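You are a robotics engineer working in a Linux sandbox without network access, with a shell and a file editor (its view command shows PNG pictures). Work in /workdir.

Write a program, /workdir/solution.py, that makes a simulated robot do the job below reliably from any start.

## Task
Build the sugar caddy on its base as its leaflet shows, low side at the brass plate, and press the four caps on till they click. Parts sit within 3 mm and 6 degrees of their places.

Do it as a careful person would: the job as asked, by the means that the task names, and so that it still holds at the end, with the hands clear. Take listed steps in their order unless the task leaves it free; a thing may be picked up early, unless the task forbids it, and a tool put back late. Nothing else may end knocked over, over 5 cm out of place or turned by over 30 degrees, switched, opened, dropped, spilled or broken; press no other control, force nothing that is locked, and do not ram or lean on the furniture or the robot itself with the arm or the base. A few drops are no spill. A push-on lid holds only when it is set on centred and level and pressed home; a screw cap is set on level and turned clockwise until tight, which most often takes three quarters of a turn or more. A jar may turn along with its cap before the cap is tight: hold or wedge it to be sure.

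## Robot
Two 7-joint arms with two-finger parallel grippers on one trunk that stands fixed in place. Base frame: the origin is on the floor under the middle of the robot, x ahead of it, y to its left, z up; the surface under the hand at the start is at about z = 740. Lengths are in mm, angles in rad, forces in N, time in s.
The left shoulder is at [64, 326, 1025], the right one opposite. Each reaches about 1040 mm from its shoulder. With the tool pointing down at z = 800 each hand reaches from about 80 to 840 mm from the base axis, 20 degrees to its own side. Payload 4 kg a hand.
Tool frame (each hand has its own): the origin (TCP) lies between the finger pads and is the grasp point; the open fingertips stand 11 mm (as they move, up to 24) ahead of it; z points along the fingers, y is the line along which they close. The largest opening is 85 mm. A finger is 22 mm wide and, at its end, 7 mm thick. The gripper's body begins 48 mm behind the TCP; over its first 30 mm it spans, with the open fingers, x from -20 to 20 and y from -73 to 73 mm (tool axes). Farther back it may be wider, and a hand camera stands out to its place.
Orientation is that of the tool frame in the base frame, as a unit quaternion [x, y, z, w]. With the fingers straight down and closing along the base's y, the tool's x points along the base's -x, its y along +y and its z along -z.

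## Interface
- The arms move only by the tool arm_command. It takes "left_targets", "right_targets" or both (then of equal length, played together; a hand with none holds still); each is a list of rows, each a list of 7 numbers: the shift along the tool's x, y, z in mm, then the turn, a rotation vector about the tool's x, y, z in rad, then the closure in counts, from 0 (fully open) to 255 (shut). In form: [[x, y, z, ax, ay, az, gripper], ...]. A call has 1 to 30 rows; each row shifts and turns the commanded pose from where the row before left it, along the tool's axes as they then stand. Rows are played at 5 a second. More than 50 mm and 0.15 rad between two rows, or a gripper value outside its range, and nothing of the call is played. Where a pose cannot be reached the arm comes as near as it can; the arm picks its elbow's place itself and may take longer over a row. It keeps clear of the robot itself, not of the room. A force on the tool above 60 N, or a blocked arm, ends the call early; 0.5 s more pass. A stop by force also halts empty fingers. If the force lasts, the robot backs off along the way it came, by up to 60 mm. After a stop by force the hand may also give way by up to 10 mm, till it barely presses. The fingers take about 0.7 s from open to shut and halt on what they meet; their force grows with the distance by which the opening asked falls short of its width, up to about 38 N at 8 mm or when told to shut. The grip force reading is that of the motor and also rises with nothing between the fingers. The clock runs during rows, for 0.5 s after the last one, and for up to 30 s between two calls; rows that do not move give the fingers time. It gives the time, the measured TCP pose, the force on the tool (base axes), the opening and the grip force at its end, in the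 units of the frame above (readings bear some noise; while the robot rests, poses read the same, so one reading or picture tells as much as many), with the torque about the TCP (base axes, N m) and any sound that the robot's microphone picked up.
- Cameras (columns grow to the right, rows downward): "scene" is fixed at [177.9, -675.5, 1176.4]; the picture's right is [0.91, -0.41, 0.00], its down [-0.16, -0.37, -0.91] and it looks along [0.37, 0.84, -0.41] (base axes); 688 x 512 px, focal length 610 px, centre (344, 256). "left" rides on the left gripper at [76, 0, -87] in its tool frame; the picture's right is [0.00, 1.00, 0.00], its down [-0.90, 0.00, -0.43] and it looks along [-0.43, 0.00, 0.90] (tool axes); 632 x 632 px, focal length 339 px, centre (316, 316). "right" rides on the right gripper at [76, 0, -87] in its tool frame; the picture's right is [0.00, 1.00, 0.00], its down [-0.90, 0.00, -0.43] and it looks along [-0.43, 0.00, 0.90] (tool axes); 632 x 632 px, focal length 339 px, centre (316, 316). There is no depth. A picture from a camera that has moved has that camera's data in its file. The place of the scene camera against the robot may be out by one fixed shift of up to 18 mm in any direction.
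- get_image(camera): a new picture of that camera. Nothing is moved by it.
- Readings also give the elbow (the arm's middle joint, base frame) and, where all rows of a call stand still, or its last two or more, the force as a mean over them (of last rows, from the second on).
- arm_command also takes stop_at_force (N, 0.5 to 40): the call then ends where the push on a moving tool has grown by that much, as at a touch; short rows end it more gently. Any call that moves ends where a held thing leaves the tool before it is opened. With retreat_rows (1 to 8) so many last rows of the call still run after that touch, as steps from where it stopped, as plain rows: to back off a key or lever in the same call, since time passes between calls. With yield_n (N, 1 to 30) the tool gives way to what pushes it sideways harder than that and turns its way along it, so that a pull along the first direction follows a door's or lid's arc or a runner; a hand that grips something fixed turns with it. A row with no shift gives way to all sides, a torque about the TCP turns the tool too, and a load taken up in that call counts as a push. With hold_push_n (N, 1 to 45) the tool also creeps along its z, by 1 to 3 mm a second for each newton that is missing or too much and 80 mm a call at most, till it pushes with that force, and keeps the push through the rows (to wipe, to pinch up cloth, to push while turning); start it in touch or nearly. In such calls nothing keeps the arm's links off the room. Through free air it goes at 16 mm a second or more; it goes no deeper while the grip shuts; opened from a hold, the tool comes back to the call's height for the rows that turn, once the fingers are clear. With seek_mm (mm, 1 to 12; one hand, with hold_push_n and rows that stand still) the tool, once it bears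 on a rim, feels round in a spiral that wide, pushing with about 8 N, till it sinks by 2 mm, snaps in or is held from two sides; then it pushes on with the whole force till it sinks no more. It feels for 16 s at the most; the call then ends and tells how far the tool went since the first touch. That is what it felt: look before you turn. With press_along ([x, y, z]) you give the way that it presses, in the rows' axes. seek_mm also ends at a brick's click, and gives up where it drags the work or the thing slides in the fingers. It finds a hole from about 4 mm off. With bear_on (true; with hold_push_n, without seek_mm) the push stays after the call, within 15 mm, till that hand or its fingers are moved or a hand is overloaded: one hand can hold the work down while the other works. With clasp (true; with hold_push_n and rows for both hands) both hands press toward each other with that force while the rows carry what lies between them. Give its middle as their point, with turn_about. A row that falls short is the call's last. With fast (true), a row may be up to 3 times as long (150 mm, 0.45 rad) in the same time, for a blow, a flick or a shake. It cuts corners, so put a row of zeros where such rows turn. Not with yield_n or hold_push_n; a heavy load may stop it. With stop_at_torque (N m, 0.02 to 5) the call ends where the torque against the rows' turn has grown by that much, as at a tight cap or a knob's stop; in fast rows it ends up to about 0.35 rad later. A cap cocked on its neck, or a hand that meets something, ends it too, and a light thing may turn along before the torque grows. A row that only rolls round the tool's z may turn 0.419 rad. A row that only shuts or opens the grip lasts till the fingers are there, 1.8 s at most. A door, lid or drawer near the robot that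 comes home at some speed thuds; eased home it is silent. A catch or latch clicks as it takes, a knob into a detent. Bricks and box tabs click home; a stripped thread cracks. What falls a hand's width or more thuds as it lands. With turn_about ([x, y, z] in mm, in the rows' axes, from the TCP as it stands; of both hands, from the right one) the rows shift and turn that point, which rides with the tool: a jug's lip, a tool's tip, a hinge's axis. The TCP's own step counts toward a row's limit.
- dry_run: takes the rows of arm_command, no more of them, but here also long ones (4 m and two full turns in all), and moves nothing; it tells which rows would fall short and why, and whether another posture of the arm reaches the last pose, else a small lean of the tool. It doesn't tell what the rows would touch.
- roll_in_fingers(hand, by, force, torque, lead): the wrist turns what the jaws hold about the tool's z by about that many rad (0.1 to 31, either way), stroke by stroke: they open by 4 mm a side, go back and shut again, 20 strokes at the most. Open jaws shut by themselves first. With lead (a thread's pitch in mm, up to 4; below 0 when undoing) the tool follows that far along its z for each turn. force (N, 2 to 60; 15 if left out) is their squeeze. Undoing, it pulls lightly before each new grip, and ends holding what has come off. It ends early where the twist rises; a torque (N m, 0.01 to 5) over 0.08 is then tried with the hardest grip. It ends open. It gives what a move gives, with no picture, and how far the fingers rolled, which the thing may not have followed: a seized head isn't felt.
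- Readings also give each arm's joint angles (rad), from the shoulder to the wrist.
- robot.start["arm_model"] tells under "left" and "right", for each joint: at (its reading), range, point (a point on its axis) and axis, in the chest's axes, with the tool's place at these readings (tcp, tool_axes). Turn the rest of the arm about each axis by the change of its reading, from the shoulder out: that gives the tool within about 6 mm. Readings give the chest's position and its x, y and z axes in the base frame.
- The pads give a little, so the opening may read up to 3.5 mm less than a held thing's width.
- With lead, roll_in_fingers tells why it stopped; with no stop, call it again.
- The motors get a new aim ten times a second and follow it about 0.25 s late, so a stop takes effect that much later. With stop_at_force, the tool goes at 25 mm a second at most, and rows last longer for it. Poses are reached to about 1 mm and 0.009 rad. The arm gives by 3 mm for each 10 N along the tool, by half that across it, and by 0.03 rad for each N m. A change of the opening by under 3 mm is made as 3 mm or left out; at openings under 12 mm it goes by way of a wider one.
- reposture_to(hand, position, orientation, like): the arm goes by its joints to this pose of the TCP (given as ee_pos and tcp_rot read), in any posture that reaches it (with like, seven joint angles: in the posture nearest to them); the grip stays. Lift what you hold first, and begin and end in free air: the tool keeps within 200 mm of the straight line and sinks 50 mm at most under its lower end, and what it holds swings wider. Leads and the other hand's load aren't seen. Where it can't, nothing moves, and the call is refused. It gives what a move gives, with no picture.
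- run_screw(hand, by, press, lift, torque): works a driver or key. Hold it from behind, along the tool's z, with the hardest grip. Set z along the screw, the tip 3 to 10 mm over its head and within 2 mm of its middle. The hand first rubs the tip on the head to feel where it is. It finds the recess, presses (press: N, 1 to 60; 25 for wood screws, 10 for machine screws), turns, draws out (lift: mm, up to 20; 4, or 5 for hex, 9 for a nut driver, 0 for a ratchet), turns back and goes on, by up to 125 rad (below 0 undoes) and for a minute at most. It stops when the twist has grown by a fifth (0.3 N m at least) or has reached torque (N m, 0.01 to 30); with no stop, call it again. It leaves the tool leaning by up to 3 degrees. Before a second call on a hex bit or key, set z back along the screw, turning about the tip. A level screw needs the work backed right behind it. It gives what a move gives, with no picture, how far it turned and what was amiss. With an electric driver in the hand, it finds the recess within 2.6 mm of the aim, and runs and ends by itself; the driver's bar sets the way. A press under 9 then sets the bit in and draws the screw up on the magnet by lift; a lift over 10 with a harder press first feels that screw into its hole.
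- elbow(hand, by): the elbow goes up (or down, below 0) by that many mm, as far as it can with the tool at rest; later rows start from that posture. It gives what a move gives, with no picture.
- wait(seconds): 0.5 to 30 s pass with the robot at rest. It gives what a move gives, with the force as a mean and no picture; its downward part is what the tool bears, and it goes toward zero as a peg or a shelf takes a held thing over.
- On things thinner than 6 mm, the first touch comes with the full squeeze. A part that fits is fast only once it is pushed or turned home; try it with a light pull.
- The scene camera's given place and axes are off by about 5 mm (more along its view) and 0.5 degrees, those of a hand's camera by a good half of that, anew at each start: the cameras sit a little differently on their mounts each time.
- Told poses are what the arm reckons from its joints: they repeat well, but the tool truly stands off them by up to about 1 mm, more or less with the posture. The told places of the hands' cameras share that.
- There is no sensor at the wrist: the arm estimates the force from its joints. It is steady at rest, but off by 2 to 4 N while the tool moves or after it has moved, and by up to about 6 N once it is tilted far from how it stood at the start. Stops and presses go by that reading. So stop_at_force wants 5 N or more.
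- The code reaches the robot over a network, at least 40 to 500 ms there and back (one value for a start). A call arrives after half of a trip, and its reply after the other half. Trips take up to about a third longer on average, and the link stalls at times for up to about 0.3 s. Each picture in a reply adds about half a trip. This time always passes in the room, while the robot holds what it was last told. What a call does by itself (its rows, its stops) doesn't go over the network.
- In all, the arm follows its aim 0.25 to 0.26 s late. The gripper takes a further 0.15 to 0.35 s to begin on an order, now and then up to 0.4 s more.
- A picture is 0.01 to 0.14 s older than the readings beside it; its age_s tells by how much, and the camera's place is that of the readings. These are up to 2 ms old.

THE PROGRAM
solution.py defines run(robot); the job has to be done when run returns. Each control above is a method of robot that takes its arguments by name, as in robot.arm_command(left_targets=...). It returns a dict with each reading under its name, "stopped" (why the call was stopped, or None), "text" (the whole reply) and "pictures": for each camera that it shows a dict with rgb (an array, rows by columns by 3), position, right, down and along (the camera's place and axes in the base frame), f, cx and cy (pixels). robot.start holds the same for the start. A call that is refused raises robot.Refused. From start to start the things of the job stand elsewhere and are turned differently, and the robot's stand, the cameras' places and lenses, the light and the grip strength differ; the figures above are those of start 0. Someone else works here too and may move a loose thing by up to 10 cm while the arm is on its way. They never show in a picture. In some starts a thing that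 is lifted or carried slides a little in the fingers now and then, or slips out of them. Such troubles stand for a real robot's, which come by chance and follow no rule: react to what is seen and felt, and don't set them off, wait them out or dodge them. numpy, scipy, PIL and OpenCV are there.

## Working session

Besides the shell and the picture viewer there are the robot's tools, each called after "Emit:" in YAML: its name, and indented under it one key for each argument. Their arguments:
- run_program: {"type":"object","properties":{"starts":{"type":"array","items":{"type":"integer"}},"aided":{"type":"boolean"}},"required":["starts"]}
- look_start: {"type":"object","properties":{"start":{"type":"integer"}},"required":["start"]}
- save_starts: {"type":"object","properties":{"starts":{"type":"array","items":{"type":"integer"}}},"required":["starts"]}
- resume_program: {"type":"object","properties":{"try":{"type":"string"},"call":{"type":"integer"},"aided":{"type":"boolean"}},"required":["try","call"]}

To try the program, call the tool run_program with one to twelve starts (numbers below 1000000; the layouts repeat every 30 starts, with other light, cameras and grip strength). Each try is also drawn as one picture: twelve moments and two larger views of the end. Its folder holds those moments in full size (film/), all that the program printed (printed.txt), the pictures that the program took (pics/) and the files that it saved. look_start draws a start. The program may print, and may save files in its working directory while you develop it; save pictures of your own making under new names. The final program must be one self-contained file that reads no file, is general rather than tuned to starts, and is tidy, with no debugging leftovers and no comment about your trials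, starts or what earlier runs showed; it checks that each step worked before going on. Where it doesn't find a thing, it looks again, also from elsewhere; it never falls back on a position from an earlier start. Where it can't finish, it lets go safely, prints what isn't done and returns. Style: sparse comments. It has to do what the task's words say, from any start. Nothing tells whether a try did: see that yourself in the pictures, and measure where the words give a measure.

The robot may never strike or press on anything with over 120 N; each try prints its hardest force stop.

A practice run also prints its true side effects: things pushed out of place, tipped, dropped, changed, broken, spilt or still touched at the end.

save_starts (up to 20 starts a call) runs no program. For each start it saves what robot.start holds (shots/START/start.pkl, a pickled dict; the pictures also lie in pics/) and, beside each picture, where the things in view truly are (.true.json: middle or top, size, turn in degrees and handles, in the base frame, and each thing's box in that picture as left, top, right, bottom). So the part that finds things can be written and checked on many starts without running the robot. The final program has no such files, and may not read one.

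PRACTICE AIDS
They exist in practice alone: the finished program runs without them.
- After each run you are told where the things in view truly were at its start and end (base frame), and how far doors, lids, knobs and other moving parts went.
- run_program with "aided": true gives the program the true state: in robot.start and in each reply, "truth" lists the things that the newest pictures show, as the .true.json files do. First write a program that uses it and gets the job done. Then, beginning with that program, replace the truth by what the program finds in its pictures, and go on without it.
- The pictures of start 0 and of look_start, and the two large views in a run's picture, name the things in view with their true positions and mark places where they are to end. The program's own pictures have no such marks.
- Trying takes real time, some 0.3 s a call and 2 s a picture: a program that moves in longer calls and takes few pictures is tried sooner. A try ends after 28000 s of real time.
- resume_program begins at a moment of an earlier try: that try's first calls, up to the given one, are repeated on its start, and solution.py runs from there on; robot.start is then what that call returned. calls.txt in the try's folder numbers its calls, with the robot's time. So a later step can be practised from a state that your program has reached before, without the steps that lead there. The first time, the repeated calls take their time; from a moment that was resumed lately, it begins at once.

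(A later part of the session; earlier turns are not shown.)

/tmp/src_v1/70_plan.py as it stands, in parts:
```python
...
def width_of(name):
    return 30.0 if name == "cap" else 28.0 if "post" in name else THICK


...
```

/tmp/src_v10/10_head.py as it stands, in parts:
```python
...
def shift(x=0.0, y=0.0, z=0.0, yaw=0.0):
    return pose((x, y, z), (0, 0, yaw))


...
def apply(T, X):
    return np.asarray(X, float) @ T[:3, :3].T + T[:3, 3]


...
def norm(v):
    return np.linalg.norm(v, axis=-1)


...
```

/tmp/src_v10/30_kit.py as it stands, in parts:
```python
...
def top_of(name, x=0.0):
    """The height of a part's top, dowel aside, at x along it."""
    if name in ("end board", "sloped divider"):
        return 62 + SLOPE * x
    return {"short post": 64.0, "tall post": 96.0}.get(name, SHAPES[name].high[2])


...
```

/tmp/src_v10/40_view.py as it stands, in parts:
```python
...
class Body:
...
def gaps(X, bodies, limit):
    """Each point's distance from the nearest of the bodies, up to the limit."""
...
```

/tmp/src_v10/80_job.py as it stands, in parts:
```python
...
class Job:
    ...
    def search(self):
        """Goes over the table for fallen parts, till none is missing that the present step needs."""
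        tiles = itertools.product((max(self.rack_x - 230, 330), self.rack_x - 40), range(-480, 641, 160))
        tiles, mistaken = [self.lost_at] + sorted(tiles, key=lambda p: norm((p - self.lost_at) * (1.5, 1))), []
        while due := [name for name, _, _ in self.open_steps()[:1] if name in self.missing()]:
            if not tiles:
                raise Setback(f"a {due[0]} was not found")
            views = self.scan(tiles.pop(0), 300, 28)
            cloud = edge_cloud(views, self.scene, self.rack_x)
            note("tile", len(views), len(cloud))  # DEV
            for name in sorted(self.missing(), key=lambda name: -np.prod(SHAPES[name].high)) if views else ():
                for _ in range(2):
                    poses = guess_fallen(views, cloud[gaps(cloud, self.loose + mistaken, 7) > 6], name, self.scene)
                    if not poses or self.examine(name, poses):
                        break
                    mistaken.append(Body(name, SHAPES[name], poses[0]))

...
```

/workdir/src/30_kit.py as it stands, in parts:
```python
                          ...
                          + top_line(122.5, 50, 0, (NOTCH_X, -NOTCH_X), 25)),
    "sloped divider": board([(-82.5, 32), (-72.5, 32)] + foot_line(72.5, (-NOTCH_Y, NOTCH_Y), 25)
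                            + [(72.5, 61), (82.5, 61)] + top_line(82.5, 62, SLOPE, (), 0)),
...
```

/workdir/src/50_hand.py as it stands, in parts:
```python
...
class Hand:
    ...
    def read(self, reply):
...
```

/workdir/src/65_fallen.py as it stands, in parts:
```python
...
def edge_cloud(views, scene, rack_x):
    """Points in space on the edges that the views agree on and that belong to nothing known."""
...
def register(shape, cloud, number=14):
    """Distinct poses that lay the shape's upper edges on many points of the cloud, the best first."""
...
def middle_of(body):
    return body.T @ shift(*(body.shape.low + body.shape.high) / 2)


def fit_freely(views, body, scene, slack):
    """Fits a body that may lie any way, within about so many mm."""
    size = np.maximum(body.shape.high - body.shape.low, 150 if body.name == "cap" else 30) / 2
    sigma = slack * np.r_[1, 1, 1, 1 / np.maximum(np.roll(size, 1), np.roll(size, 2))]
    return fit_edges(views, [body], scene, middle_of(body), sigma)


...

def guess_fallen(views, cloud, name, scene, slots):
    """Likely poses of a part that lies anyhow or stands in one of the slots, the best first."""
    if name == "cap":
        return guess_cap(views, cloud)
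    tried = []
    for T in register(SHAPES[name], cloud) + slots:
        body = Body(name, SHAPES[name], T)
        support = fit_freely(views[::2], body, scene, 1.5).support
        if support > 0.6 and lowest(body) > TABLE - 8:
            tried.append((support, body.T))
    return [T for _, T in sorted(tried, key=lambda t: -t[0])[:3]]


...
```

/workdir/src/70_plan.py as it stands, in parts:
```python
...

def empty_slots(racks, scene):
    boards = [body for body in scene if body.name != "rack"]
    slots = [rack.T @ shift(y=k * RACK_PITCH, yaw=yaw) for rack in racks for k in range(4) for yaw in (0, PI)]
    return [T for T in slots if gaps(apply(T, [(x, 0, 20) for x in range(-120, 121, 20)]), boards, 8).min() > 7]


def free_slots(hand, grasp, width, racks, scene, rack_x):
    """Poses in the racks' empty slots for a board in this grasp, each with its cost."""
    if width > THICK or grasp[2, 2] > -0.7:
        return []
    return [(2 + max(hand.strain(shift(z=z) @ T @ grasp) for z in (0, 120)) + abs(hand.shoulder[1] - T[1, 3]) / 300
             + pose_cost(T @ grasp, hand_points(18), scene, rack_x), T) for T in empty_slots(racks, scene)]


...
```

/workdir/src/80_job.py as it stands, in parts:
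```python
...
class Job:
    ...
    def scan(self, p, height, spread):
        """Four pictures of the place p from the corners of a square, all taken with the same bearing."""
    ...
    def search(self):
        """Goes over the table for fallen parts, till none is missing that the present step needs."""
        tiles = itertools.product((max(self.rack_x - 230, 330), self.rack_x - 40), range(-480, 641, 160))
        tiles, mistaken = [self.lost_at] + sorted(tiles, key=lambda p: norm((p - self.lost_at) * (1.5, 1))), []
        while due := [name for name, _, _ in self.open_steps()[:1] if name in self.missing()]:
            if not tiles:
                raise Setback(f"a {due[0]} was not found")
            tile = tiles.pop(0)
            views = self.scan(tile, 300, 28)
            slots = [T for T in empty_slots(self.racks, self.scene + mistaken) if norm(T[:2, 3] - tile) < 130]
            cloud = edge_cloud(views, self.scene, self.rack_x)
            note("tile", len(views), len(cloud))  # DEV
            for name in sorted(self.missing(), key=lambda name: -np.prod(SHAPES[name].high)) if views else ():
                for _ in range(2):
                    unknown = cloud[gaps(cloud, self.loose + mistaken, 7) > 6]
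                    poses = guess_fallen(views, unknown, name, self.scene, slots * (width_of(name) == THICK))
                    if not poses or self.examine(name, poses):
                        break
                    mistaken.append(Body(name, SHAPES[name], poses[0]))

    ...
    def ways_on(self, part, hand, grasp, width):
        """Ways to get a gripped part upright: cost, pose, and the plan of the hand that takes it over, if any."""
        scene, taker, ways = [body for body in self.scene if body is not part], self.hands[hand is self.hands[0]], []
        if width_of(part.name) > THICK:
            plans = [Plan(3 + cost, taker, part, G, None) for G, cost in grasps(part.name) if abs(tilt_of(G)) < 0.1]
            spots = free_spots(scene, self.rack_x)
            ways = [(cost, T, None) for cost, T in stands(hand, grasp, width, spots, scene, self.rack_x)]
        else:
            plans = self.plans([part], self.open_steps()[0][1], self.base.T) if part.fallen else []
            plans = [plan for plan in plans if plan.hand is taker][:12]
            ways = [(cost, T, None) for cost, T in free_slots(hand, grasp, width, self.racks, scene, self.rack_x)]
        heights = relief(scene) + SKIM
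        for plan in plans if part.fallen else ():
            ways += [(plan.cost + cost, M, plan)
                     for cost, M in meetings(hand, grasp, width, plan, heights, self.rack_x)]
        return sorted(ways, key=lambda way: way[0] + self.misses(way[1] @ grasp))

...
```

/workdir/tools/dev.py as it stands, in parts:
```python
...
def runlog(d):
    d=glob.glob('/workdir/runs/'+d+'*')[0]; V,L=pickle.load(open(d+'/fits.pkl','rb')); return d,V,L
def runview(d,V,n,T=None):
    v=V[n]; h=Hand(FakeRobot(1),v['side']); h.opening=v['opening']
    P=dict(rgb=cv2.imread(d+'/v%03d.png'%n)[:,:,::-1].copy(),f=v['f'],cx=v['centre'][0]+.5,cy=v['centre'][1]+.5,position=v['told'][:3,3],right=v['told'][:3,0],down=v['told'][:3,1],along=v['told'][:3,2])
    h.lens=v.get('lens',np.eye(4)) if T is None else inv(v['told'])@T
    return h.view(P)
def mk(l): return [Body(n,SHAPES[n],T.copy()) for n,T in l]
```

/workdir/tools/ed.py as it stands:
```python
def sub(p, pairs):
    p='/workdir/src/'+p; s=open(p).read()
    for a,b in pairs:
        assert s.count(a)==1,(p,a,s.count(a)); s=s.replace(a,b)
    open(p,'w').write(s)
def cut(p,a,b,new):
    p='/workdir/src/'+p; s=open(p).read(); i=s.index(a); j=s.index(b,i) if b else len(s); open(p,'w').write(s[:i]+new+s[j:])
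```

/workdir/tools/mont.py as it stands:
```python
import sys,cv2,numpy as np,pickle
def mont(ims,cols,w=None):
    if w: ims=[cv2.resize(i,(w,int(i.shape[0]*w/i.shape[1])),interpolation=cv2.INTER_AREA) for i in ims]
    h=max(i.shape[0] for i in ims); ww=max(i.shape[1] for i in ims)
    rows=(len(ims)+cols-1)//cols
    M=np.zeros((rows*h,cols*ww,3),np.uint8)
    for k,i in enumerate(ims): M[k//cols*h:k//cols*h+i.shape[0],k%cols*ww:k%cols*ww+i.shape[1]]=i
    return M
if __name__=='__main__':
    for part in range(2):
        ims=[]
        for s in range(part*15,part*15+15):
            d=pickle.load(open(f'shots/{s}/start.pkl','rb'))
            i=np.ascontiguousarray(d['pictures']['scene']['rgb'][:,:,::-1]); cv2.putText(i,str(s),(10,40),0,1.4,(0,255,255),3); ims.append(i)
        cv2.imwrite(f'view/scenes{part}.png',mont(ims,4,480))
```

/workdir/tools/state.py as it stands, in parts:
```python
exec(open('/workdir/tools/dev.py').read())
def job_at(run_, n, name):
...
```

```bash
cd /workdir && python3 - <<'E'
exec(open('tools/ed.py').read())
sub('80_job.py',[
("""            tile = tiles.pop(0)
            views = self.scan(tile, 300, 28)
            slots = [T for T in empty_slots(self.racks, self.scene + mistaken) if norm(T[:2, 3] - tile) < 130]
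""","""            views = self.scan(tiles.pop(0), 300, 28)
"""),
("""                    unknown = cloud[gaps(cloud, self.loose + mistaken, 7) > 6]
                    poses = guess_fallen(views, unknown, name, self.scene, slots * (width_of(name) == THICK))
""","""                    poses = guess_fallen(views, cloud[gaps(cloud, self.loose + mistaken, 7) > 6], name, self.scene)
"""),
])
sub('65_fallen.py',[
('''def guess_fallen(views, cloud, name, scene, slots):
    """Likely poses of a part that lies anyhow or stands in one of the slots, the best first."""''','''def empty_slots(scene):
    """The poses that a board can take in the racks."""
    racks, others = ([body for body in scene if (body.name == "rack") == kind] for kind in (True, False))
    slots = [rack.T @ shift(y=k * RACK_PITCH, yaw=yaw) for rack in racks for k in range(4) for yaw in (0, PI)]
    return [T for T in slots if gaps(apply(T, [(x, 0, 20) for x in range(-120, 121, 20)]), others, 8).min() > 7]


def guess_fallen(views, cloud, name, scene):
    """Likely poses of a part that lies anyhow or has dropped back into a rack, the best first."""'''),
("""    tried = []
    for T in register(SHAPES[name], cloud) + slots:""","""    poses, tried = register(SHAPES[name], cloud), []
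    if width_of(name) == THICK:
        poses += [T for T in empty_slots(scene) if (norm(cloud - apply(T, (0, 0, top_of(name)))) < 30).sum() > 4]
    for T in poses:"""),
])
cut('70_plan.py','def empty_slots(racks, scene):','def free_slots(','')
sub('70_plan.py',[
("def free_slots(hand, grasp, width, racks, scene, rack_x):","def free_slots(hand, grasp, width, scene, rack_x):"),
("empty_slots(racks, scene)","empty_slots(scene)"),
])
sub('80_job.py',[("free_slots(hand, grasp, width, self.racks, scene, self.rack_x)","free_slots(hand, grasp, width, scene, self.rack_x)")])
E
sed -n '/^def free_slots/,/^def meetings/p' src/70_plan.py; grep -n "free_slots\|empty_slots" src/*.py tools/* | cut -c1-140; tools/build.sh; sed -n 1,60p tools/dev.py; grep -n "c30[0-9] \|c31[0-9] " runs/053_start904533/log.txt | cut -c1-120
```

```text
def free_slots(hand, grasp, width, scene, rack_x):
    """Poses in the racks' empty slots for a board in this grasp, each with its cost."""
    if width > THICK or grasp[2, 2] > -0.7:
        return []
    return [(2 + max(hand.strain(shift(z=z) @ T @ grasp) for z in (0, 120)) + abs(hand.shoulder[1] - T[1, 3]) / 300
             + pose_cost(T @ grasp, hand_points(18), scene, rack_x), T) for T in empty_slots(scene)]


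def meetings(giver, held, width, plan, heights, rack_x):
src/65_fallen.py:131:def empty_slots(scene):
src/65_fallen.py:144:        poses += [T for T in empty_slots(scene) if (norm(cloud - apply(T, (0, 0, top_of(name)))) < 30).sum() > 4]
src/70_plan.py:269:def free_slots(hand, grasp, width, scene, rack_x):
src/70_plan.py:274:             + pose_cost(T @ grasp, hand_points(18), scene, rack_x), T) for T in empty_slots(scene)]
src/80_job.py:702:            ways = [(cost, T, None) for cost, T in free_slots(hand, grasp, width, scene, self.rack_x)]
2376 solution.py
import glob,sys,pickle,json,time
sys.path.insert(0,'/workdir/tools')
from mont import mont
for _f in sorted(glob.glob('/workdir/src/[0-8]*.py')): exec(compile(open(_f).read(),_f,'exec'))
np.set_printoptions(precision=3,suppress=True,linewidth=170)
def cam_T(P):
    T=np.eye(4); T[:3,:3]=Rotation.from_matrix(np.array([P['right'],P['down'],P['along']]).T).as_matrix(); T[:3,3]=P['position']; return T
def tool_T(d,h):
    T=np.eye(4); T[:3,:3]=Rotation.from_quat(d[h+'_tcp_rot']).as_matrix(); T[:3,3]=d[h+'_ee_pos']; return T
def load(f):
    P,d=pickle.load(open(f,'rb')); b=np.zeros((632,632),bool); b[365:]=True
    v=View(P,cam_T(P),b); v.d=d; return v
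def draw(v,bodies,scene=(),sc=2,crop=None,gam=0.7,pad=25):
    im=cv2.resize(np.ascontiguousarray((255*(v.rgb[:,:,::-1]/255.)**gam).astype(np.uint8)),None,fx=sc,fy=sc,interpolation=cv2.INTER_CUBIC)
    X,uv,n=v.edges(bodies,scene)
    for p in (uv+0.5)*sc-0.5: cv2.circle(im,(int(round(p[0])),int(round(p[1]))),0 if sc<2.5 else 1,(0,255,0),-1)
    if crop is True and len(uv):
        a=np.maximum(uv.min(0)-pad,0)*sc; b=(uv.max(0)+pad)*sc; im=im[int(a[1]):int(b[1]),int(a[0]):int(b[0])]
    elif crop: im=im[int(crop[1]*sc):int(crop[3]*sc),int(crop[0]*sc):int(crop[2]*sc)]
    return np.ascontiguousarray(im)
def resid(v,bodies,scene=()):
    X,uv,n=v.edges(bodies,scene); slope,light=v.profiles(uv,n,3)
    a,b,c=slope[:,:-2],slope[:,1:-1],slope[:,2:]
    at=np.arange(-5,6)*.5+0.25*(c-a)/np.maximum(2*b-a-c,1e-6)
    w=edge_weight(b,light[:,1:-1])*((b>a)&(b>=c)); k=(w*b/(1+(at/2)**2)).argmax(1); i=np.arange(len(X))
    return X,uv,n,at[i,k],w[i,k]*uncrowded(uv,n)
class FakeRobot:
    class Refused(Exception): pass
    def __init__(s,n): s.start=pickle.load(open(f'/workdir/shots/{n%30}/start.pkl','rb'))
def truth(n):
    T={}
    for c in ('scene','left','right'):
        for t in json.load(open(f'/workdir/shots/{n%30}/pics/000_{c}.true.json'))['things']: T[(t['name'],tuple(t['centre']))]=t
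    return list(T.values())
NAMES={'caddy base':'base','low front board':'front board','tall back board':'back board','sloped end board':'end board','brass post cap':'cap'}
def true_bodies(n):
    out=[]
    for t in truth(n):
        k=NAMES.get(t['name'],t['name'])
        if k in SHAPES: out.append(Body(k,SHAPES[k],shift(*t['centre'][:2],t['foot_top_z'][k=='base'],np.radians(t['yaw']))))
    return out
def survey(run,n):
    r=FakeRobot(n); H={s:Hand(r,s) for s in('left','right')}; V=[]
    for tag,side,P,T,op in pickle.load(open(f'/workdir/runs/{run}_start{n}/survey.pkl','rb')):
        H[side].opening=op; v=H[side].view(P); v.tag,v.side,v.read_T=tag,side,T; V.append(v)
    return V
def note(*a): print(*a)
def runlog(d):
    d=glob.glob('/workdir/runs/'+d+'*')[0]; V,L=pickle.load(open(d+'/fits.pkl','rb')); return d,V,L
def runview(d,V,n,T=None):
    v=V[n]; h=Hand(FakeRobot(1),v['side']); h.opening=v['opening']
    P=dict(rgb=cv2.imread(d+'/v%03d.png'%n)[:,:,::-1].copy(),f=v['f'],cx=v['centre'][0]+.5,cy=v['centre'][1]+.5,position=v['told'][:3,3],right=v['told'][:3,0],down=v['told'][:3,1],along=v['told'][:3,2])
    h.lens=v.get('lens',np.eye(4)) if T is None else inv(v['told'])@T
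    return h.view(P)
def mk(l): return [Body(n,SHAPES[n],T.copy()) for n,T in l]
253:p80 c304 caddy 0.86 1923 [-0.17 -0.43 1.23 | -1.2 1.5 0.2]
254:p80 c304 placed end board 0.00 0.87 272 [0.31 0.23 0.48 | -2.9 2.0 -2.5]
255:p80 c304 ===== long divider left 1.46 [556.45 268.48 752.06] [0.00 26.00 0.00] 0.22
256:p80 c307 reposture right True [0.01 0.09 0.74]
257:p81 c311 lengthwise -0.24 0.15 13.48
258:p81 c311 see 0.89 [-0.36 0.05 0.15 | -0.6 1.0 2.1]
259:p82 c313 lengthwise 0.06 -0.30 12.99
260:p82 c313 see 0.87 [0.04 -0.23 -0.30 | 0.0 0.0 0.9]
261:p82 c316 gripped long divider 8.80 [-0.20 0.30 1.60] [-0.27 0.86 1.40 | 3.7 2.4 0.6]
262:p83 c317 load 0 0.84 141 [-0.00 0.37 -0.09 | -0.3 0.0 -0.9]
263:p83 c317 lengthwise -0.34 -0.38 12.59
264:p83 c318 EVENT 415.80 None stopped in row 5 (left hand): the held thing left the tool; the commanded pose is now the
265:p83 c318 SETBACK the long divider slipped out of the fingers 
```

```bash
cd /workdir && cat > /tmp/t1.py <<'E'
exec(open('/workdir/tools/dev.py').read())
for run,first,name in (('053_start904533',90,'long divider'),('053_start390',119,'sloped divider')):
    d,V,L=runlog(run)
    views=[runview(d,V,n) for n in range(first,first+4)]
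    l=[l for l in L if l['n']<first and l['bodies'][0][0]=='base' and len(l['scene'])>1][-1]
    scene=mk(l['bodies'])+mk(l['scene'])
    l2=[l for l in L if l['n']<first][-1]
    drop=l2['bodies'][0][1]
    scene=[b for b in scene if norm(b.T[:2,3]-drop[:2,3])>10 or b.name=='rack']
    rx=max(b.T[0,3] for b in scene if b.name=='rack')
    cloud=edge_cloud(views,scene,rx)
    print(len(cloud),drop[:3,3],[ (T[:2,3].round(), int((norm(cloud - apply(T, (0, 0, top_of(name)))) < 30).sum())) for T in empty_slots(scene)[::2]])
    t=time.time(); P=guess_fallen(views,cloud,name,scene); print(time.time()-t)
    for T in P:
        b=Body(name,SHAPES[name],T); print(middle_of(b)[:3,3], fit_freely(views,b,scene,1).support)
E
python3 /tmp/t1.py
```

```text
292 [556.136 267.368 751.969] [(array([556., 268.]), 54), (array([556., 316.]), 1), (array([557., 412.]), 0), (array([ 612., -264.]), 0), (array([ 612., -168.]), 0)]
1.3772332668304443
[554.338 269.154 776.782] 0.911709740118502
[554.272 269.193 777.097] 0.9106689091382434
[554.27  269.193 777.071] 0.9101488987560684
152 [ 560.32  -212.551  752.343] [(array([505., 368.]), 0), (array([505., 416.]), 0), (array([505., 464.]), 0), (array([505., 512.]), 0), (array([ 560., -212.]), 28), (array([ 560., -164.]), 0), (array([ 560., -116.]), 0), (array([560., -68.]), 0)]
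1.1902058124542236
[ 554.62  -212.193  791.107] 0.9187153966387719
[ 560.16  -212.144  791.887] 0.7251282281075352
[ 564.502 -212.239  793.067] 0.7125314819511634
```

Emit:
run_program:
  starts: [421,423,425,431,433,434,436,444,447,51001,62017,873340]

```text
start 421: the program ran to its end; ended at 900 s after 650 calls; force stops 0; side effects: none; picture: runs/055_start421/film.png
truly, at the start (base frame, mm): caddy base middle [454.0, 172.0, 750.0], turned -90.0 degrees; short post middle [254.0, -84.0, 776.0], turned -76.0 degrees; short post middle [250.0, 249.0, 776.0], turned -151.0 degrees; tall post middle [261.0, 320.0, 792.0], turned -176.0 degrees; tall post middle [240.0, 127.0, 792.0], turned -82.0 degrees; low front board middle [405.0, 512.0, 775.0], turned 0.0 degrees; tall back board middle [405.0, 416.0, 791.0], turned 0.0 degrees; long divider middle [405.0, 464.0, 777.0], turned 0.0 degrees; long divider middle [405.0, 368.0, 777.0], turned 0.0 degrees; sloped end board middle [460.0, -68.0, 790.0], turned 0.0 degrees; sloped end board middle [460.0, -164.0, 790.0], turned 0.0 degrees; sloped divider middle [460.0, -116.0, 791.0], turned 0.0 degrees; sloped divider middle [460.0, -212.0, 791.0], turned 0.0 degrees; brass post cap middle [302.0, 90.0, 747.0], turned 19.0 degrees; brass post cap middle [319.0, -232.0, 747.0], turned 37.0 degrees; brass post cap middle [269.0, 22.0, 747.0], turned 120.0 degrees
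truly, at the end (base frame, mm): caddy base middle [454.0, 172.0, 750.0], turned -90.0 degrees; short post middle [377.0, 291.0, 784.0], turned -90.0 degrees; short post middle [376.0, 54.0, 784.0], turned -1.0 degrees; tall post middle [532.0, 54.0, 800.0], turned 90.0 degrees; tall post middle [533.0, 290.0, 800.0], turned -180.0 degrees; low front board middle [376.0, 173.0, 783.0], turned -90.0 degrees; tall back board middle [533.0, 172.0, 799.0], turned -90.0 degrees; long divider middle [481.0, 172.0, 785.0], turned 90.0 degrees; long divider middle [429.0, 173.0, 785.0], turned -90.0 degrees; sloped end board middle [454.0, 54.0, 798.0], turned 0.0 degrees; sloped end board middle [455.0, 291.0, 798.0], turned 0.0 degrees; sloped divider middle [455.0, 211.0, 799.0], turned 0.0 degrees; sloped divider middle [455.0, 134.0, 799.0], turned 0.0 degrees; brass post cap middle [377.0, 291.0, 819.0], turned -162.0 degrees; brass post cap middle [376.0, 54.0, 819.0], turned -142.0 degrees; brass post cap middle [533.0, 290.0, 851.0], turned 29.0 degrees

start 423: the program ran to its end; ended at 1009 s after 624 calls; force stops 0; side effects: none; picture: runs/055_start423/film.png
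truly, at the start (base frame, mm): caddy base middle [604.0, 86.0, 750.0], turned -85.0 degrees; short post middle [480.0, -154.0, 776.0], turned 60.0 degrees; short post middle [392.0, -273.0, 776.0], turned -29.0 degrees; tall post middle [397.0, 244.0, 792.0], turned 46.0 degrees; tall post middle [357.0, -58.0, 792.0], turned 105.0 degrees; low front board middle [555.0, 412.0, 775.0], turned 0.0 degrees; tall back board middle [555.0, 316.0, 791.0], turned 0.0 degrees; long divider middle [555.0, 364.0, 777.0], turned 0.0 degrees; long divider middle [555.0, 268.0, 777.0], turned 0.0 degrees; sloped end board middle [610.0, -168.0, 790.0], turned 0.0 degrees; sloped end board middle [610.0, -264.0, 790.0], turned 0.0 degrees; sloped divider middle [610.0, -216.0, 791.0], turned 0.0 degrees; sloped divider middle [610.0, -312.0, 791.0], turned 0.0 degrees; brass post cap middle [413.0, -160.0, 747.0], turned 172.0 degrees; brass post cap middle [452.0, -266.0, 747.0], turned 92.0 degrees; brass post cap middle [553.0, -125.0, 747.0], turned -40.0 degrees
truly, at the end (base frame, mm): caddy base middle [604.0, 86.0, 750.0], turned -85.0 degrees; short post middle [515.0, 197.0, 784.0], turned -84.0 degrees; short post middle [538.0, -38.0, 784.0], turned 5.0 degrees; tall post middle [671.0, 211.0, 800.0], turned -175.0 degrees; tall post middle [693.0, -24.0, 800.0], turned 95.0 degrees; low front board middle [526.0, 79.0, 783.0], turned -84.0 degrees; tall back board middle [682.0, 94.0, 799.0], turned -85.0 degrees; long divider middle [579.0, 84.0, 785.0], turned -85.0 degrees; long divider middle [631.0, 89.0, 785.0], turned -85.0 degrees; sloped end board middle [593.0, 204.0, 798.0], turned 5.0 degrees; sloped end board middle [615.0, -31.0, 798.0], turned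 5.0 degrees; sloped divider middle [609.0, 48.0, 799.0], turned 5.0 degrees; sloped divider middle [601.0, 125.0, 799.0], turned 5.0 degrees; brass post cap middle [515.0, 197.0, 819.0], turned -3.0 degrees; brass post cap middle [538.0, -38.0, 819.0], turned -142.0 degrees; brass post cap middle [671.0, 211.0, 851.0], turned 144.0 degrees
Setback: the place of the cap is out of reach

start 425: the program ran to its end; ended at 1143 s after 719 calls; force stops 0; side effects: none; picture: runs/055_start425/film.png
truly, at the start (base frame, mm): caddy base middle [453.0, 27.0, 750.0], turned 84.0 degrees; short post middle [254.0, 305.0, 776.0], turned 4.0 degrees; short post middle [268.0, -86.0, 776.0], turned 79.0 degrees; tall post middle [301.0, 453.0, 792.0], turned -101.0 degrees; tall post middle [239.0, 68.0, 792.0], turned -121.0 degrees; low front board middle [405.0, 412.0, 775.0], turned 0.0 degrees; tall back board middle [405.0, 316.0, 791.0], turned 0.0 degrees; long divider middle [405.0, 364.0, 777.0], turned 0.0 degrees; long divider middle [405.0, 268.0, 777.0], turned 0.0 degrees; sloped end board middle [460.0, -168.0, 790.0], turned 0.0 degrees; sloped end board middle [460.0, -264.0, 790.0], turned 0.0 degrees; sloped divider middle [460.0, -216.0, 791.0], turned 0.0 degrees; sloped divider middle [460.0, -312.0, 791.0], turned 0.0 degrees; brass post cap middle [234.0, -169.0, 747.0], turned -118.0 degrees; brass post cap middle [241.0, -252.0, 747.0], turned 168.0 degrees; brass post cap middle [320.0, -161.0, 747.0], turned -132.0 degrees
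truly, at the end (base frame, mm): caddy base middle [453.0, 27.0, 750.0], turned 84.0 degrees; short post middle [542.0, 136.0, 784.0], turned 174.0 degrees; short post middle [519.0, -99.0, 784.0], turned 84.0 degrees; tall post middle [364.0, -83.0, 800.0], turned -6.0 degrees; tall post middle [387.0, 152.0, 800.0], turned -96.0 degrees; low front board middle [531.0, 19.0, 783.0], turned 84.0 degrees; tall back board middle [375.0, 35.0, 799.0], turned -95.0 degrees; long divider middle [479.0, 25.0, 785.0], turned 85.0 degrees; long divider middle [427.0, 30.0, 785.0], turned 85.0 degrees; sloped end board middle [464.0, 145.0, 798.0], turned 174.0 degrees; sloped end board middle [442.0, -91.0, 798.0], turned 175.0 degrees; sloped divider middle [456.0, 66.0, 799.0], turned 174.0 degrees; sloped divider middle [450.0, -12.0, 799.0], turned 174.0 degrees; brass post cap middle [519.0, -99.0, 819.0], turned 56.0 degrees; brass post cap middle [542.0, 136.0, 819.0], turned 159.0 degrees; brass post cap middle [364.0, -83.0, 851.0], turned -137.0 degrees
Setback: the cap slipped out of the fingers

start 431: the program ran to its end; ended at 868 s after 645 calls; force stops 0; side effects: none; picture: runs/055_start431/film.png
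truly, at the start (base frame, mm): caddy base middle [430.0, 118.0, 750.0], turned 75.0 degrees; short post middle [243.0, 28.0, 776.0], turned -102.0 degrees; short post middle [226.0, -263.0, 776.0], turned 67.0 degrees; tall post middle [265.0, 206.0, 792.0], turned -171.0 degrees; tall post middle [230.0, 133.0, 792.0], turned 59.0 degrees; low front board middle [405.0, 462.0, 775.0], turned 0.0 degrees; tall back board middle [405.0, 366.0, 791.0], turned 0.0 degrees; long divider middle [405.0, 414.0, 777.0], turned 0.0 degrees; long divider middle [405.0, 318.0, 777.0], turned 0.0 degrees; sloped end board middle [460.0, -118.0, 790.0], turned 0.0 degrees; sloped end board middle [460.0, -214.0, 790.0], turned 0.0 degrees; sloped divider middle [460.0, -166.0, 791.0], turned 0.0 degrees; sloped divider middle [460.0, -262.0, 791.0], turned 0.0 degrees; brass post cap middle [214.0, -170.0, 747.0], turned -81.0 degrees; brass post cap middle [291.0, -320.0, 747.0], turned -127.0 degrees; brass post cap middle [283.0, -111.0, 747.0], turned -32.0 degrees
truly, at the end (base frame, mm): caddy base middle [430.0, 118.0, 750.0], turned 75.0 degrees; short post middle [474.0, -17.0, 784.0], turned 74.0 degrees; short post middle [536.0, 211.0, 784.0], turned 165.0 degrees; tall post middle [386.0, 252.0, 800.0], turned -106.0 degrees; tall post middle [323.0, 24.0, 800.0], turned -15.0 degrees; low front board middle [505.0, 97.0, 783.0], turned 75.0 degrees; tall back board middle [354.0, 139.0, 799.0], turned 75.0 degrees; long divider middle [404.0, 125.0, 785.0], turned 75.0 degrees; long divider middle [455.0, 111.0, 785.0], turned 75.0 degrees; sloped end board middle [461.0, 232.0, 798.0], turned 164.0 degrees; sloped end board middle [399.0, 4.0, 798.0],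 turned 165.0 degrees; sloped divider middle [419.0, 80.0, 799.0], turned 165.0 degrees; sloped divider middle [440.0, 156.0, 799.0], turned 164.0 degrees; brass post cap middle [474.0, -17.0, 819.0], turned 84.0 degrees; brass post cap middle [536.0, 211.0, 819.0], turned 38.0 degrees; brass post cap middle [386.0, 252.0, 851.0], turned 129.0 degrees

start 433: the program ran to its end; ended at 950 s after 565 calls; force stops 0; side effects: none; picture: runs/055_start433/film.png
truly, at the start (base frame, mm): caddy base middle [445.0, 31.0, 750.0], turned -80.0 degrees; short post middle [467.0, -178.0, 776.0], turned -72.0 degrees; short post middle [235.0, 224.0, 776.0], turned -132.0 degrees; tall post middle [234.0, 96.0, 792.0], turned -65.0 degrees; tall post middle [252.0, -320.0, 792.0], turned -2.0 degrees; low front board middle [405.0, 362.0, 775.0], turned 0.0 degrees; tall back board middle [405.0, 266.0, 791.0], turned 0.0 degrees; long divider middle [405.0, 314.0, 777.0], turned 0.0 degrees; long divider middle [405.0, 218.0, 777.0], turned 0.0 degrees; sloped end board middle [460.0, -218.0, 790.0], turned 0.0 degrees; sloped end board middle [460.0, -314.0, 790.0], turned 0.0 degrees; sloped divider middle [460.0, -266.0, 791.0], turned 0.0 degrees; sloped divider middle [460.0, -362.0, 791.0], turned 0.0 degrees; brass post cap middle [264.0, -76.0, 747.0], turned 70.0 degrees; brass post cap middle [267.0, -205.0, 747.0], turned -17.0 degrees; brass post cap middle [336.0, -247.0, 747.0], turned -105.0 degrees
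truly, at the end (base frame, mm): caddy base middle [445.0, 31.0, 750.0], turned -80.0 degrees; short post middle [348.0, 134.0, 784.0], turned -80.0 degrees; short post middle [389.0, -98.0, 784.0], turned 10.0 degrees; tall post middle [502.0, 162.0, 800.0], turned -170.0 degrees; tall post middle [542.0, -71.0, 800.0], turned 100.0 degrees; low front board middle [368.0, 18.0, 783.0], turned 100.0 degrees; tall back board middle [522.0, 46.0, 799.0], turned 100.0 degrees; long divider middle [420.0, 28.0, 785.0], turned 100.0 degrees; long divider middle [471.0, 37.0, 785.0], turned 100.0 degrees; sloped end board middle [425.0, 148.0, 798.0], turned 10.0 degrees; sloped end board middle [466.0, -85.0, 798.0], turned 10.0 degrees; sloped divider middle [453.0, -6.0, 799.0], turned 10.0 degrees; sloped divider middle [439.0, 71.0, 799.0], turned 10.0 degrees; brass post cap middle [348.0, 134.0, 819.0], turned 81.0 degrees; brass post cap middle [389.0, -98.0, 819.0], turned -6.0 degrees; brass post cap middle [542.0, -71.0, 851.0], turned 25.0 degrees

start 434: the program ran to its end; ended at 1181 s after 774 calls; force stops 0; side effects: none; picture: runs/055_start434/film.png
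truly, at the start (base frame, mm): caddy base middle [469.0, -5.0, 750.0], turned -89.0 degrees; short post middle [269.0, -94.0, 776.0], turned -123.0 degrees; short post middle [383.0, -363.0, 776.0], turned 102.0 degrees; tall post middle [275.0, -1.0, 792.0], turned 141.0 degrees; tall post middle [316.0, -174.0, 792.0], turned -3.0 degrees; low front board middle [455.0, 312.0, 775.0], turned 0.0 degrees; tall back board middle [455.0, 216.0, 791.0], turned 0.0 degrees; long divider middle [455.0, 264.0, 777.0], turned 0.0 degrees; long divider middle [455.0, 168.0, 777.0], turned 0.0 degrees; sloped end board middle [510.0, -268.0, 790.0], turned 0.0 degrees; sloped end board middle [510.0, -364.0, 790.0], turned 0.0 degrees; sloped divider middle [510.0, -316.0, 791.0], turned 0.0 degrees; sloped divider middle [510.0, -412.0, 791.0], turned 0.0 degrees; brass post cap middle [301.0, -226.0, 747.0], turned -118.0 degrees; brass post cap middle [266.0, -469.0, 747.0], turned 144.0 degrees; brass post cap middle [464.0, -216.0, 747.0], turned -62.0 degrees
truly, at the end (base frame, mm): caddy base middle [469.0, -6.0, 750.0], turned -89.0 degrees; short post middle [393.0, -125.0, 784.0], turned 1.0 degrees; short post middle [389.0, 111.0, 784.0], turned -89.0 degrees; tall post middle [549.0, -122.0, 800.0], turned 91.0 degrees; tall post middle [545.0, 114.0, 800.0], turned -179.0 degrees; low front board middle [391.0, -7.0, 783.0], turned -89.0 degrees; tall back board middle [547.0, -4.0, 799.0], turned 91.0 degrees; long divider middle [443.0, -5.0, 785.0], turned 91.0 degrees; long divider middle [495.0, -4.0, 785.0], turned 91.0 degrees; sloped end board middle [471.0, -124.0, 798.0], turned 1.0 degrees; sloped end board middle [467.0, 113.0, 798.0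], turned 1.0 degrees; sloped divider middle [468.0, 34.0, 799.0], turned 1.0 degrees; sloped divider middle [470.0, -44.0, 799.0], turned 1.0 degrees; brass post cap middle [389.0, 111.0, 819.0], turned 63.0 degrees; brass post cap middle [393.0, -125.0, 819.0], turned 175.0 degrees; brass post cap middle [545.0, 114.0, 851.0], turned -14.0 degrees
Setback: not found: cap
Setback: the cap slipped out of the fingers

start 436: the program ran to its end; ended at 898 s after 629 calls; force stops 0; side effects: none; picture: runs/055_start436/film.png
truly, at the start (base frame, mm): caddy base middle [431.0, -80.0, 750.0], turned -92.0 degrees; short post middle [249.0, -122.0, 776.0], turned 148.0 degrees; short post middle [264.0, 75.0, 776.0], turned -15.0 degrees; tall post middle [286.0, -175.0, 792.0], turned 159.0 degrees; tall post middle [209.0, -191.0, 792.0], turned 179.0 degrees; low front board middle [405.0, 312.0, 775.0], turned 0.0 degrees; tall back board middle [405.0, 216.0, 791.0], turned 0.0 degrees; long divider middle [405.0, 264.0, 777.0], turned 0.0 degrees; long divider middle [405.0, 168.0, 777.0], turned 0.0 degrees; sloped end board middle [460.0, -268.0, 790.0], turned 0.0 degrees; sloped end board middle [460.0, -364.0, 790.0], turned 0.0 degrees; sloped divider middle [460.0, -316.0, 791.0], turned 0.0 degrees; sloped divider middle [460.0, -412.0, 791.0], turned 0.0 degrees; brass post cap middle [247.0, -249.0, 747.0], turned -82.0 degrees; brass post cap middle [255.0, -450.0, 747.0], turned 72.0 degrees; brass post cap middle [322.0, -269.0, 747.0], turned -93.0 degrees
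truly, at the end (base frame, mm): caddy base middle [432.0, -80.0, 750.0], turned -92.0 degrees; short post middle [349.0, -195.0, 784.0], turned -2.0 degrees; short post middle [359.0, 41.0, 784.0], turned -92.0 degrees; tall post middle [505.0, -201.0, 800.0], turned 88.0 degrees; tall post middle [514.0, 35.0, 800.0], turned 178.0 degrees; low front board middle [354.0, -78.0, 783.0], turned 88.0 degrees; tall back board middle [510.0, -84.0, 799.0], turned 88.0 degrees; long divider middle [407.0, -79.0, 785.0], turned 88.0 degrees; long divider middle [459.0, -81.0, 785.0], turned -92.0 degrees; sloped end board middle [427.0, -199.0, 798.0], turned -2.0 degrees; sloped end board middle [437.0, 38.0, 798.0], turned -2.0 degrees; sloped divider middle [431.0, -119.0, 799.0], turned -2.0 degrees; sloped divider middle [434.0, -41.0, 799.0], turned -2.0 degrees; brass post cap middle [359.0, 41.0, 819.0], turned 97.0 degrees; brass post cap middle [349.0, -195.0, 819.0], turned 100.0 degrees; brass post cap middle [514.0, 35.0, 851.0], turned -155.0 degrees

start 444: the program ran to its end; ended at 868 s after 608 calls; force stops 0; side effects: none; picture: runs/055_start444/film.png
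truly, at the start (base frame, mm): caddy base middle [452.0, 131.0, 750.0], turned -92.0 degrees; short post middle [220.0, 162.0, 776.0], turned 71.0 degrees; short post middle [320.0, -53.0, 776.0], turned 137.0 degrees; tall post middle [287.0, 226.0, 792.0], turned -128.0 degrees; tall post middle [255.0, 99.0, 792.0], turned 164.0 degrees; low front board middle [405.0, 462.0, 775.0], turned 0.0 degrees; tall back board middle [405.0, 366.0, 791.0], turned 0.0 degrees; long divider middle [405.0, 414.0, 777.0], turned 0.0 degrees; long divider middle [405.0, 318.0, 777.0], turned 0.0 degrees; sloped end board middle [460.0, -118.0, 790.0], turned 0.0 degrees; sloped end board middle [460.0, -214.0, 790.0], turned 0.0 degrees; sloped divider middle [460.0, -166.0, 791.0], turned 0.0 degrees; sloped divider middle [460.0, -262.0, 791.0], turned 0.0 degrees; brass post cap middle [250.0, -142.0, 747.0], turned 125.0 degrees; brass post cap middle [254.0, -244.0, 747.0], turned 1.0 degrees; brass post cap middle [316.0, -232.0, 747.0], turned 68.0 degrees
truly, at the end (base frame, mm): caddy base middle [452.0, 131.0, 750.0], turned -92.0 degrees; short post middle [370.0, 16.0, 784.0], turned -2.0 degrees; short post middle [378.0, 252.0, 784.0], turned -92.0 degrees; tall post middle [526.0, 10.0, 800.0], turned 88.0 degrees; tall post middle [534.0, 247.0, 800.0], turned 178.0 degrees; low front board middle [374.0, 134.0, 783.0], turned -92.0 degrees; tall back board middle [530.0, 128.0, 799.0], turned -92.0 degrees; long divider middle [479.0, 130.0, 785.0], turned -92.0 degrees; long divider middle [427.0, 132.0, 785.0], turned -92.0 degrees; sloped end board middle [456.0, 250.0, 798.0], turned -2.0 degrees; sloped end board middle [448.0, 13.0, 798.0],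 turned -2.0 degrees; sloped divider middle [451.0, 92.0, 799.0], turned -2.0 degrees; sloped divider middle [454.0, 171.0, 799.0], turned -2.0 degrees; brass post cap middle [378.0, 252.0, 819.0], turned -57.0 degrees; brass post cap middle [370.0, 16.0, 819.0], turned -1.0 degrees; brass post cap middle [526.0, 10.0, 851.0], turned -113.0 degrees
Setback: the cap slipped out of the fingers

start 447: the program ran to its end; ended at 1113 s after 700 calls; force stops 0; side effects: none; picture: runs/055_start447/film.png
truly, at the start (base frame, mm): caddy base middle [436.0, 129.0, 750.0], turned -80.0 degrees; short post middle [343.0, -67.0, 776.0], turned 60.0 degrees; short post middle [269.0, 17.0, 776.0], turned 112.0 degrees; tall post middle [218.0, 211.0, 792.0], turned -161.0 degrees; tall post middle [246.0, 310.0, 792.0], turned 127.0 degrees; low front board middle [405.0, 462.0, 775.0], turned 0.0 degrees; tall back board middle [405.0, 366.0, 791.0], turned 0.0 degrees; long divider middle [405.0, 414.0, 777.0], turned 0.0 degrees; long divider middle [405.0, 318.0, 777.0], turned 0.0 degrees; sloped end board middle [460.0, -118.0, 790.0], turned 0.0 degrees; sloped end board middle [460.0, -214.0, 790.0], turned 0.0 degrees; sloped divider middle [460.0, -166.0, 791.0], turned 0.0 degrees; sloped divider middle [460.0, -262.0, 791.0], turned 0.0 degrees; brass post cap middle [287.0, -106.0, 747.0], turned -62.0 degrees; brass post cap middle [299.0, -183.0, 747.0], turned 32.0 degrees; brass post cap middle [223.0, -123.0, 747.0], turned 112.0 degrees
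truly, at the end (base frame, mm): caddy base middle [436.0, 130.0, 750.0], turned -80.0 degrees; short post middle [339.0, 233.0, 784.0], turned -79.0 degrees; short post middle [379.0, 0.0, 784.0], turned 9.0 degrees; tall post middle [493.0, 259.0, 800.0], turned -170.0 degrees; tall post middle [533.0, 26.0, 800.0], turned 100.0 degrees; low front board middle [359.0, 116.0, 783.0], turned -80.0 degrees; tall back board middle [513.0, 143.0, 799.0], turned -80.0 degrees; long divider middle [462.0, 134.0, 785.0], turned 100.0 degrees; long divider middle [411.0, 126.0, 785.0], turned -80.0 degrees; sloped end board middle [416.0, 246.0, 798.0], turned 10.0 degrees; sloped end board middle [456.0, 13.0, 798.0], turned 10.0 degrees; sloped divider middle [430.0, 168.0, 799.0], turned 10.0 degrees; sloped divider middle [443.0, 91.0, 799.0], turned 10.0 degrees; brass post cap middle [339.0, 233.0, 819.0], turned 51.0 degrees; brass post cap middle [379.0, 0.0, 819.0], turned 42.0 degrees; brass post cap middle [533.0, 26.0, 851.0], turned -68.0 degrees
Setback: the cap slipped out of the fingers
Setback: the cap slipped out of the fingers

start 51001: the program ran to its end; ended at 889 s after 592 calls; force stops 0; side effects: none; picture: runs/055_start51001/film.png
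truly, at the start (base frame, mm): caddy base middle [454.0, 172.0, 750.0], turned -90.0 degrees; short post middle [254.0, -84.0, 776.0], turned -76.0 degrees; short post middle [250.0, 249.0, 776.0], turned -151.0 degrees; tall post middle [261.0, 320.0, 792.0], turned -176.0 degrees; tall post middle [240.0, 127.0, 792.0], turned -82.0 degrees; low front board middle [405.0, 512.0, 775.0], turned 0.0 degrees; tall back board middle [405.0, 416.0, 791.0], turned 0.0 degrees; long divider middle [405.0, 464.0, 777.0], turned 0.0 degrees; long divider middle [405.0, 368.0, 777.0], turned 0.0 degrees; sloped end board middle [460.0, -68.0, 790.0], turned 0.0 degrees; sloped end board middle [460.0, -164.0, 790.0], turned 0.0 degrees; sloped divider middle [460.0, -116.0, 791.0], turned 0.0 degrees; sloped divider middle [460.0, -212.0, 791.0], turned 0.0 degrees; brass post cap middle [302.0, 90.0, 747.0], turned 19.0 degrees; brass post cap middle [319.0, -232.0, 747.0], turned 37.0 degrees; brass post cap middle [269.0, 22.0, 747.0], turned 120.0 degrees
truly, at the end (base frame, mm): caddy base middle [454.0, 172.0, 750.0], turned -90.0 degrees; short post middle [376.0, 291.0, 784.0], turned -90.0 degrees; short post middle [376.0, 55.0, 784.0], turned 0.0 degrees; tall post middle [532.0, 54.0, 800.0], turned 90.0 degrees; tall post middle [532.0, 290.0, 800.0], turned 180.0 degrees; low front board middle [376.0, 173.0, 783.0], turned 90.0 degrees; tall back board middle [532.0, 172.0, 799.0], turned -90.0 degrees; long divider middle [481.0, 172.0, 785.0], turned 90.0 degrees; long divider middle [429.0, 173.0, 785.0], turned 90.0 degrees; sloped end board middle [454.0, 54.0, 798.0], turned 0.0 degrees; sloped end board middle [455.0, 291.0, 798.0], turned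 0.0 degrees; sloped divider middle [455.0, 212.0, 799.0], turned 0.0 degrees; sloped divider middle [455.0, 134.0, 799.0], turned 0.0 degrees; brass post cap middle [376.0, 55.0, 819.0], turned 18.0 degrees; brass post cap middle [532.0, 53.0, 851.0], turned 127.0 degrees; brass post cap middle [376.0, 290.0, 820.0], turned -61.0 degrees

start 62017: the program ran to its end; ended at 1109 s after 863 calls; force stops 0; side effects: none; picture: runs/055_start62017/film.png
truly, at the start (base frame, mm): caddy base middle [573.0, 77.0, 750.0], turned 79.0 degrees; short post middle [450.0, 272.0, 776.0], turned -26.0 degrees; short post middle [399.0, 65.0, 776.0], turned 69.0 degrees; tall post middle [366.0, 184.0, 792.0], turned 179.0 degrees; tall post middle [417.0, 212.0, 792.0], turned -76.0 degrees; low front board middle [555.0, 462.0, 775.0], turned 0.0 degrees; tall back board middle [555.0, 366.0, 791.0], turned 0.0 degrees; long divider middle [555.0, 414.0, 777.0], turned 0.0 degrees; long divider middle [555.0, 318.0, 777.0], turned 0.0 degrees; sloped end board middle [610.0, -118.0, 790.0], turned 0.0 degrees; sloped end board middle [610.0, -214.0, 790.0], turned 0.0 degrees; sloped divider middle [610.0, -166.0, 791.0], turned 0.0 degrees; sloped divider middle [610.0, -262.0, 791.0], turned 0.0 degrees; brass post cap middle [483.0, -132.0, 747.0], turned -166.0 degrees; brass post cap middle [375.0, -200.0, 747.0], turned 38.0 degrees; brass post cap middle [420.0, -131.0, 747.0], turned 155.0 degrees
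truly, at the end (base frame, mm): caddy base middle [574.0, 78.0, 750.0], turned 79.0 degrees; short post middle [672.0, 180.0, 784.0], turned 169.0 degrees; short post middle [629.0, -52.0, 784.0], turned 79.0 degrees; tall post middle [519.0, 208.0, 800.0], turned -101.0 degrees; tall post middle [475.0, -24.0, 800.0], turned -11.0 degrees; low front board middle [651.0, 64.0, 783.0], turned -101.0 degrees; tall back board middle [497.0, 92.0, 799.0], turned 79.0 degrees; long divider middle [600.0, 73.0, 785.0], turned -100.0 degrees; long divider middle [549.0, 83.0, 785.0], turned 80.0 degrees; sloped end board middle [595.0, 194.0, 798.0], turned 169.0 degrees; sloped end board middle [553.0, -38.0, 798.0], turned 170.0 degrees; sloped divider middle [581.0, 116.0, 799.0], turned 170.0 degrees; sloped divider middle [567.0, 39.0, 799.0], turned 170.0 degrees; brass post cap middle [672.0, 180.0, 819.0], turned 4.0 degrees; brass post cap middle [629.0, -52.0, 819.0], turned 118.0 degrees; brass post cap middle [519.0, 208.0, 851.0], turned -175.0 degrees
Setback: the sloped divider caught on an edge and tipped in the fingers
Setback: the sloped divider cannot be put down
Setback: the cap is not where it was

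start 873340: the program ran to its end; ended at 986 s after 715 calls; force stops 0; side effects: none; picture: runs/055_start873340/film.png
truly, at the start (base frame, mm): caddy base middle [620.0, 21.0, 750.0], turned -87.0 degrees; short post middle [415.0, 146.0, 776.0], turned 155.0 degrees; short post middle [444.0, 92.0, 776.0], turned 39.0 degrees; tall post middle [386.0, 254.0, 792.0], turned -6.0 degrees; tall post middle [691.0, -161.0, 792.0], turned -109.0 degrees; low front board middle [555.0, 362.0, 775.0], turned 0.0 degrees; tall back board middle [555.0, 266.0, 791.0], turned 0.0 degrees; long divider middle [555.0, 314.0, 777.0], turned 0.0 degrees; long divider middle [555.0, 218.0, 777.0], turned 0.0 degrees; sloped end board middle [610.0, -218.0, 790.0], turned 0.0 degrees; sloped end board middle [610.0, -314.0, 790.0], turned 0.0 degrees; sloped divider middle [610.0, -266.0, 791.0], turned 0.0 degrees; sloped divider middle [610.0, -362.0, 791.0], turned 0.0 degrees; brass post cap middle [406.0, -39.0, 747.0], turned 5.0 degrees; brass post cap middle [453.0, -251.0, 747.0], turned -117.0 degrees; brass post cap middle [385.0, -152.0, 747.0], turned 109.0 degrees
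truly, at the end (base frame, mm): caddy base middle [620.0, 21.0, 750.0], turned -87.0 degrees; short post middle [536.0, 135.0, 784.0], turned -86.0 degrees; short post middle [548.0, -101.0, 784.0], turned 2.0 degrees; tall post middle [704.0, -94.0, 800.0], turned 93.0 degrees; tall post middle [692.0, 142.0, 800.0], turned -177.0 degrees; low front board middle [542.0, 17.0, 783.0], turned -87.0 degrees; tall back board middle [698.0, 24.0, 799.0], turned -87.0 degrees; long divider middle [595.0, 19.0, 785.0], turned -87.0 degrees; long divider middle [647.0, 21.0, 785.0], turned -87.0 degrees; sloped end board middle [626.0, -98.0, 798.0], turned 3.0 degrees; sloped end board middle [615.0, 139.0, 798.0], turned 3.0 degrees; sloped divider middle [623.0, -19.0, 799.0], turned 3.0 degrees; sloped divider middle [619.0, 59.0, 799.0], turned 3.0 degrees; brass post cap middle [536.0, 135.0, 819.0], turned -172.0 degrees; brass post cap middle [548.0, -101.0, 819.0], turned 7.0 degrees; brass post cap middle [704.0, -94.0, 851.0], turned 166.0 degrees
```

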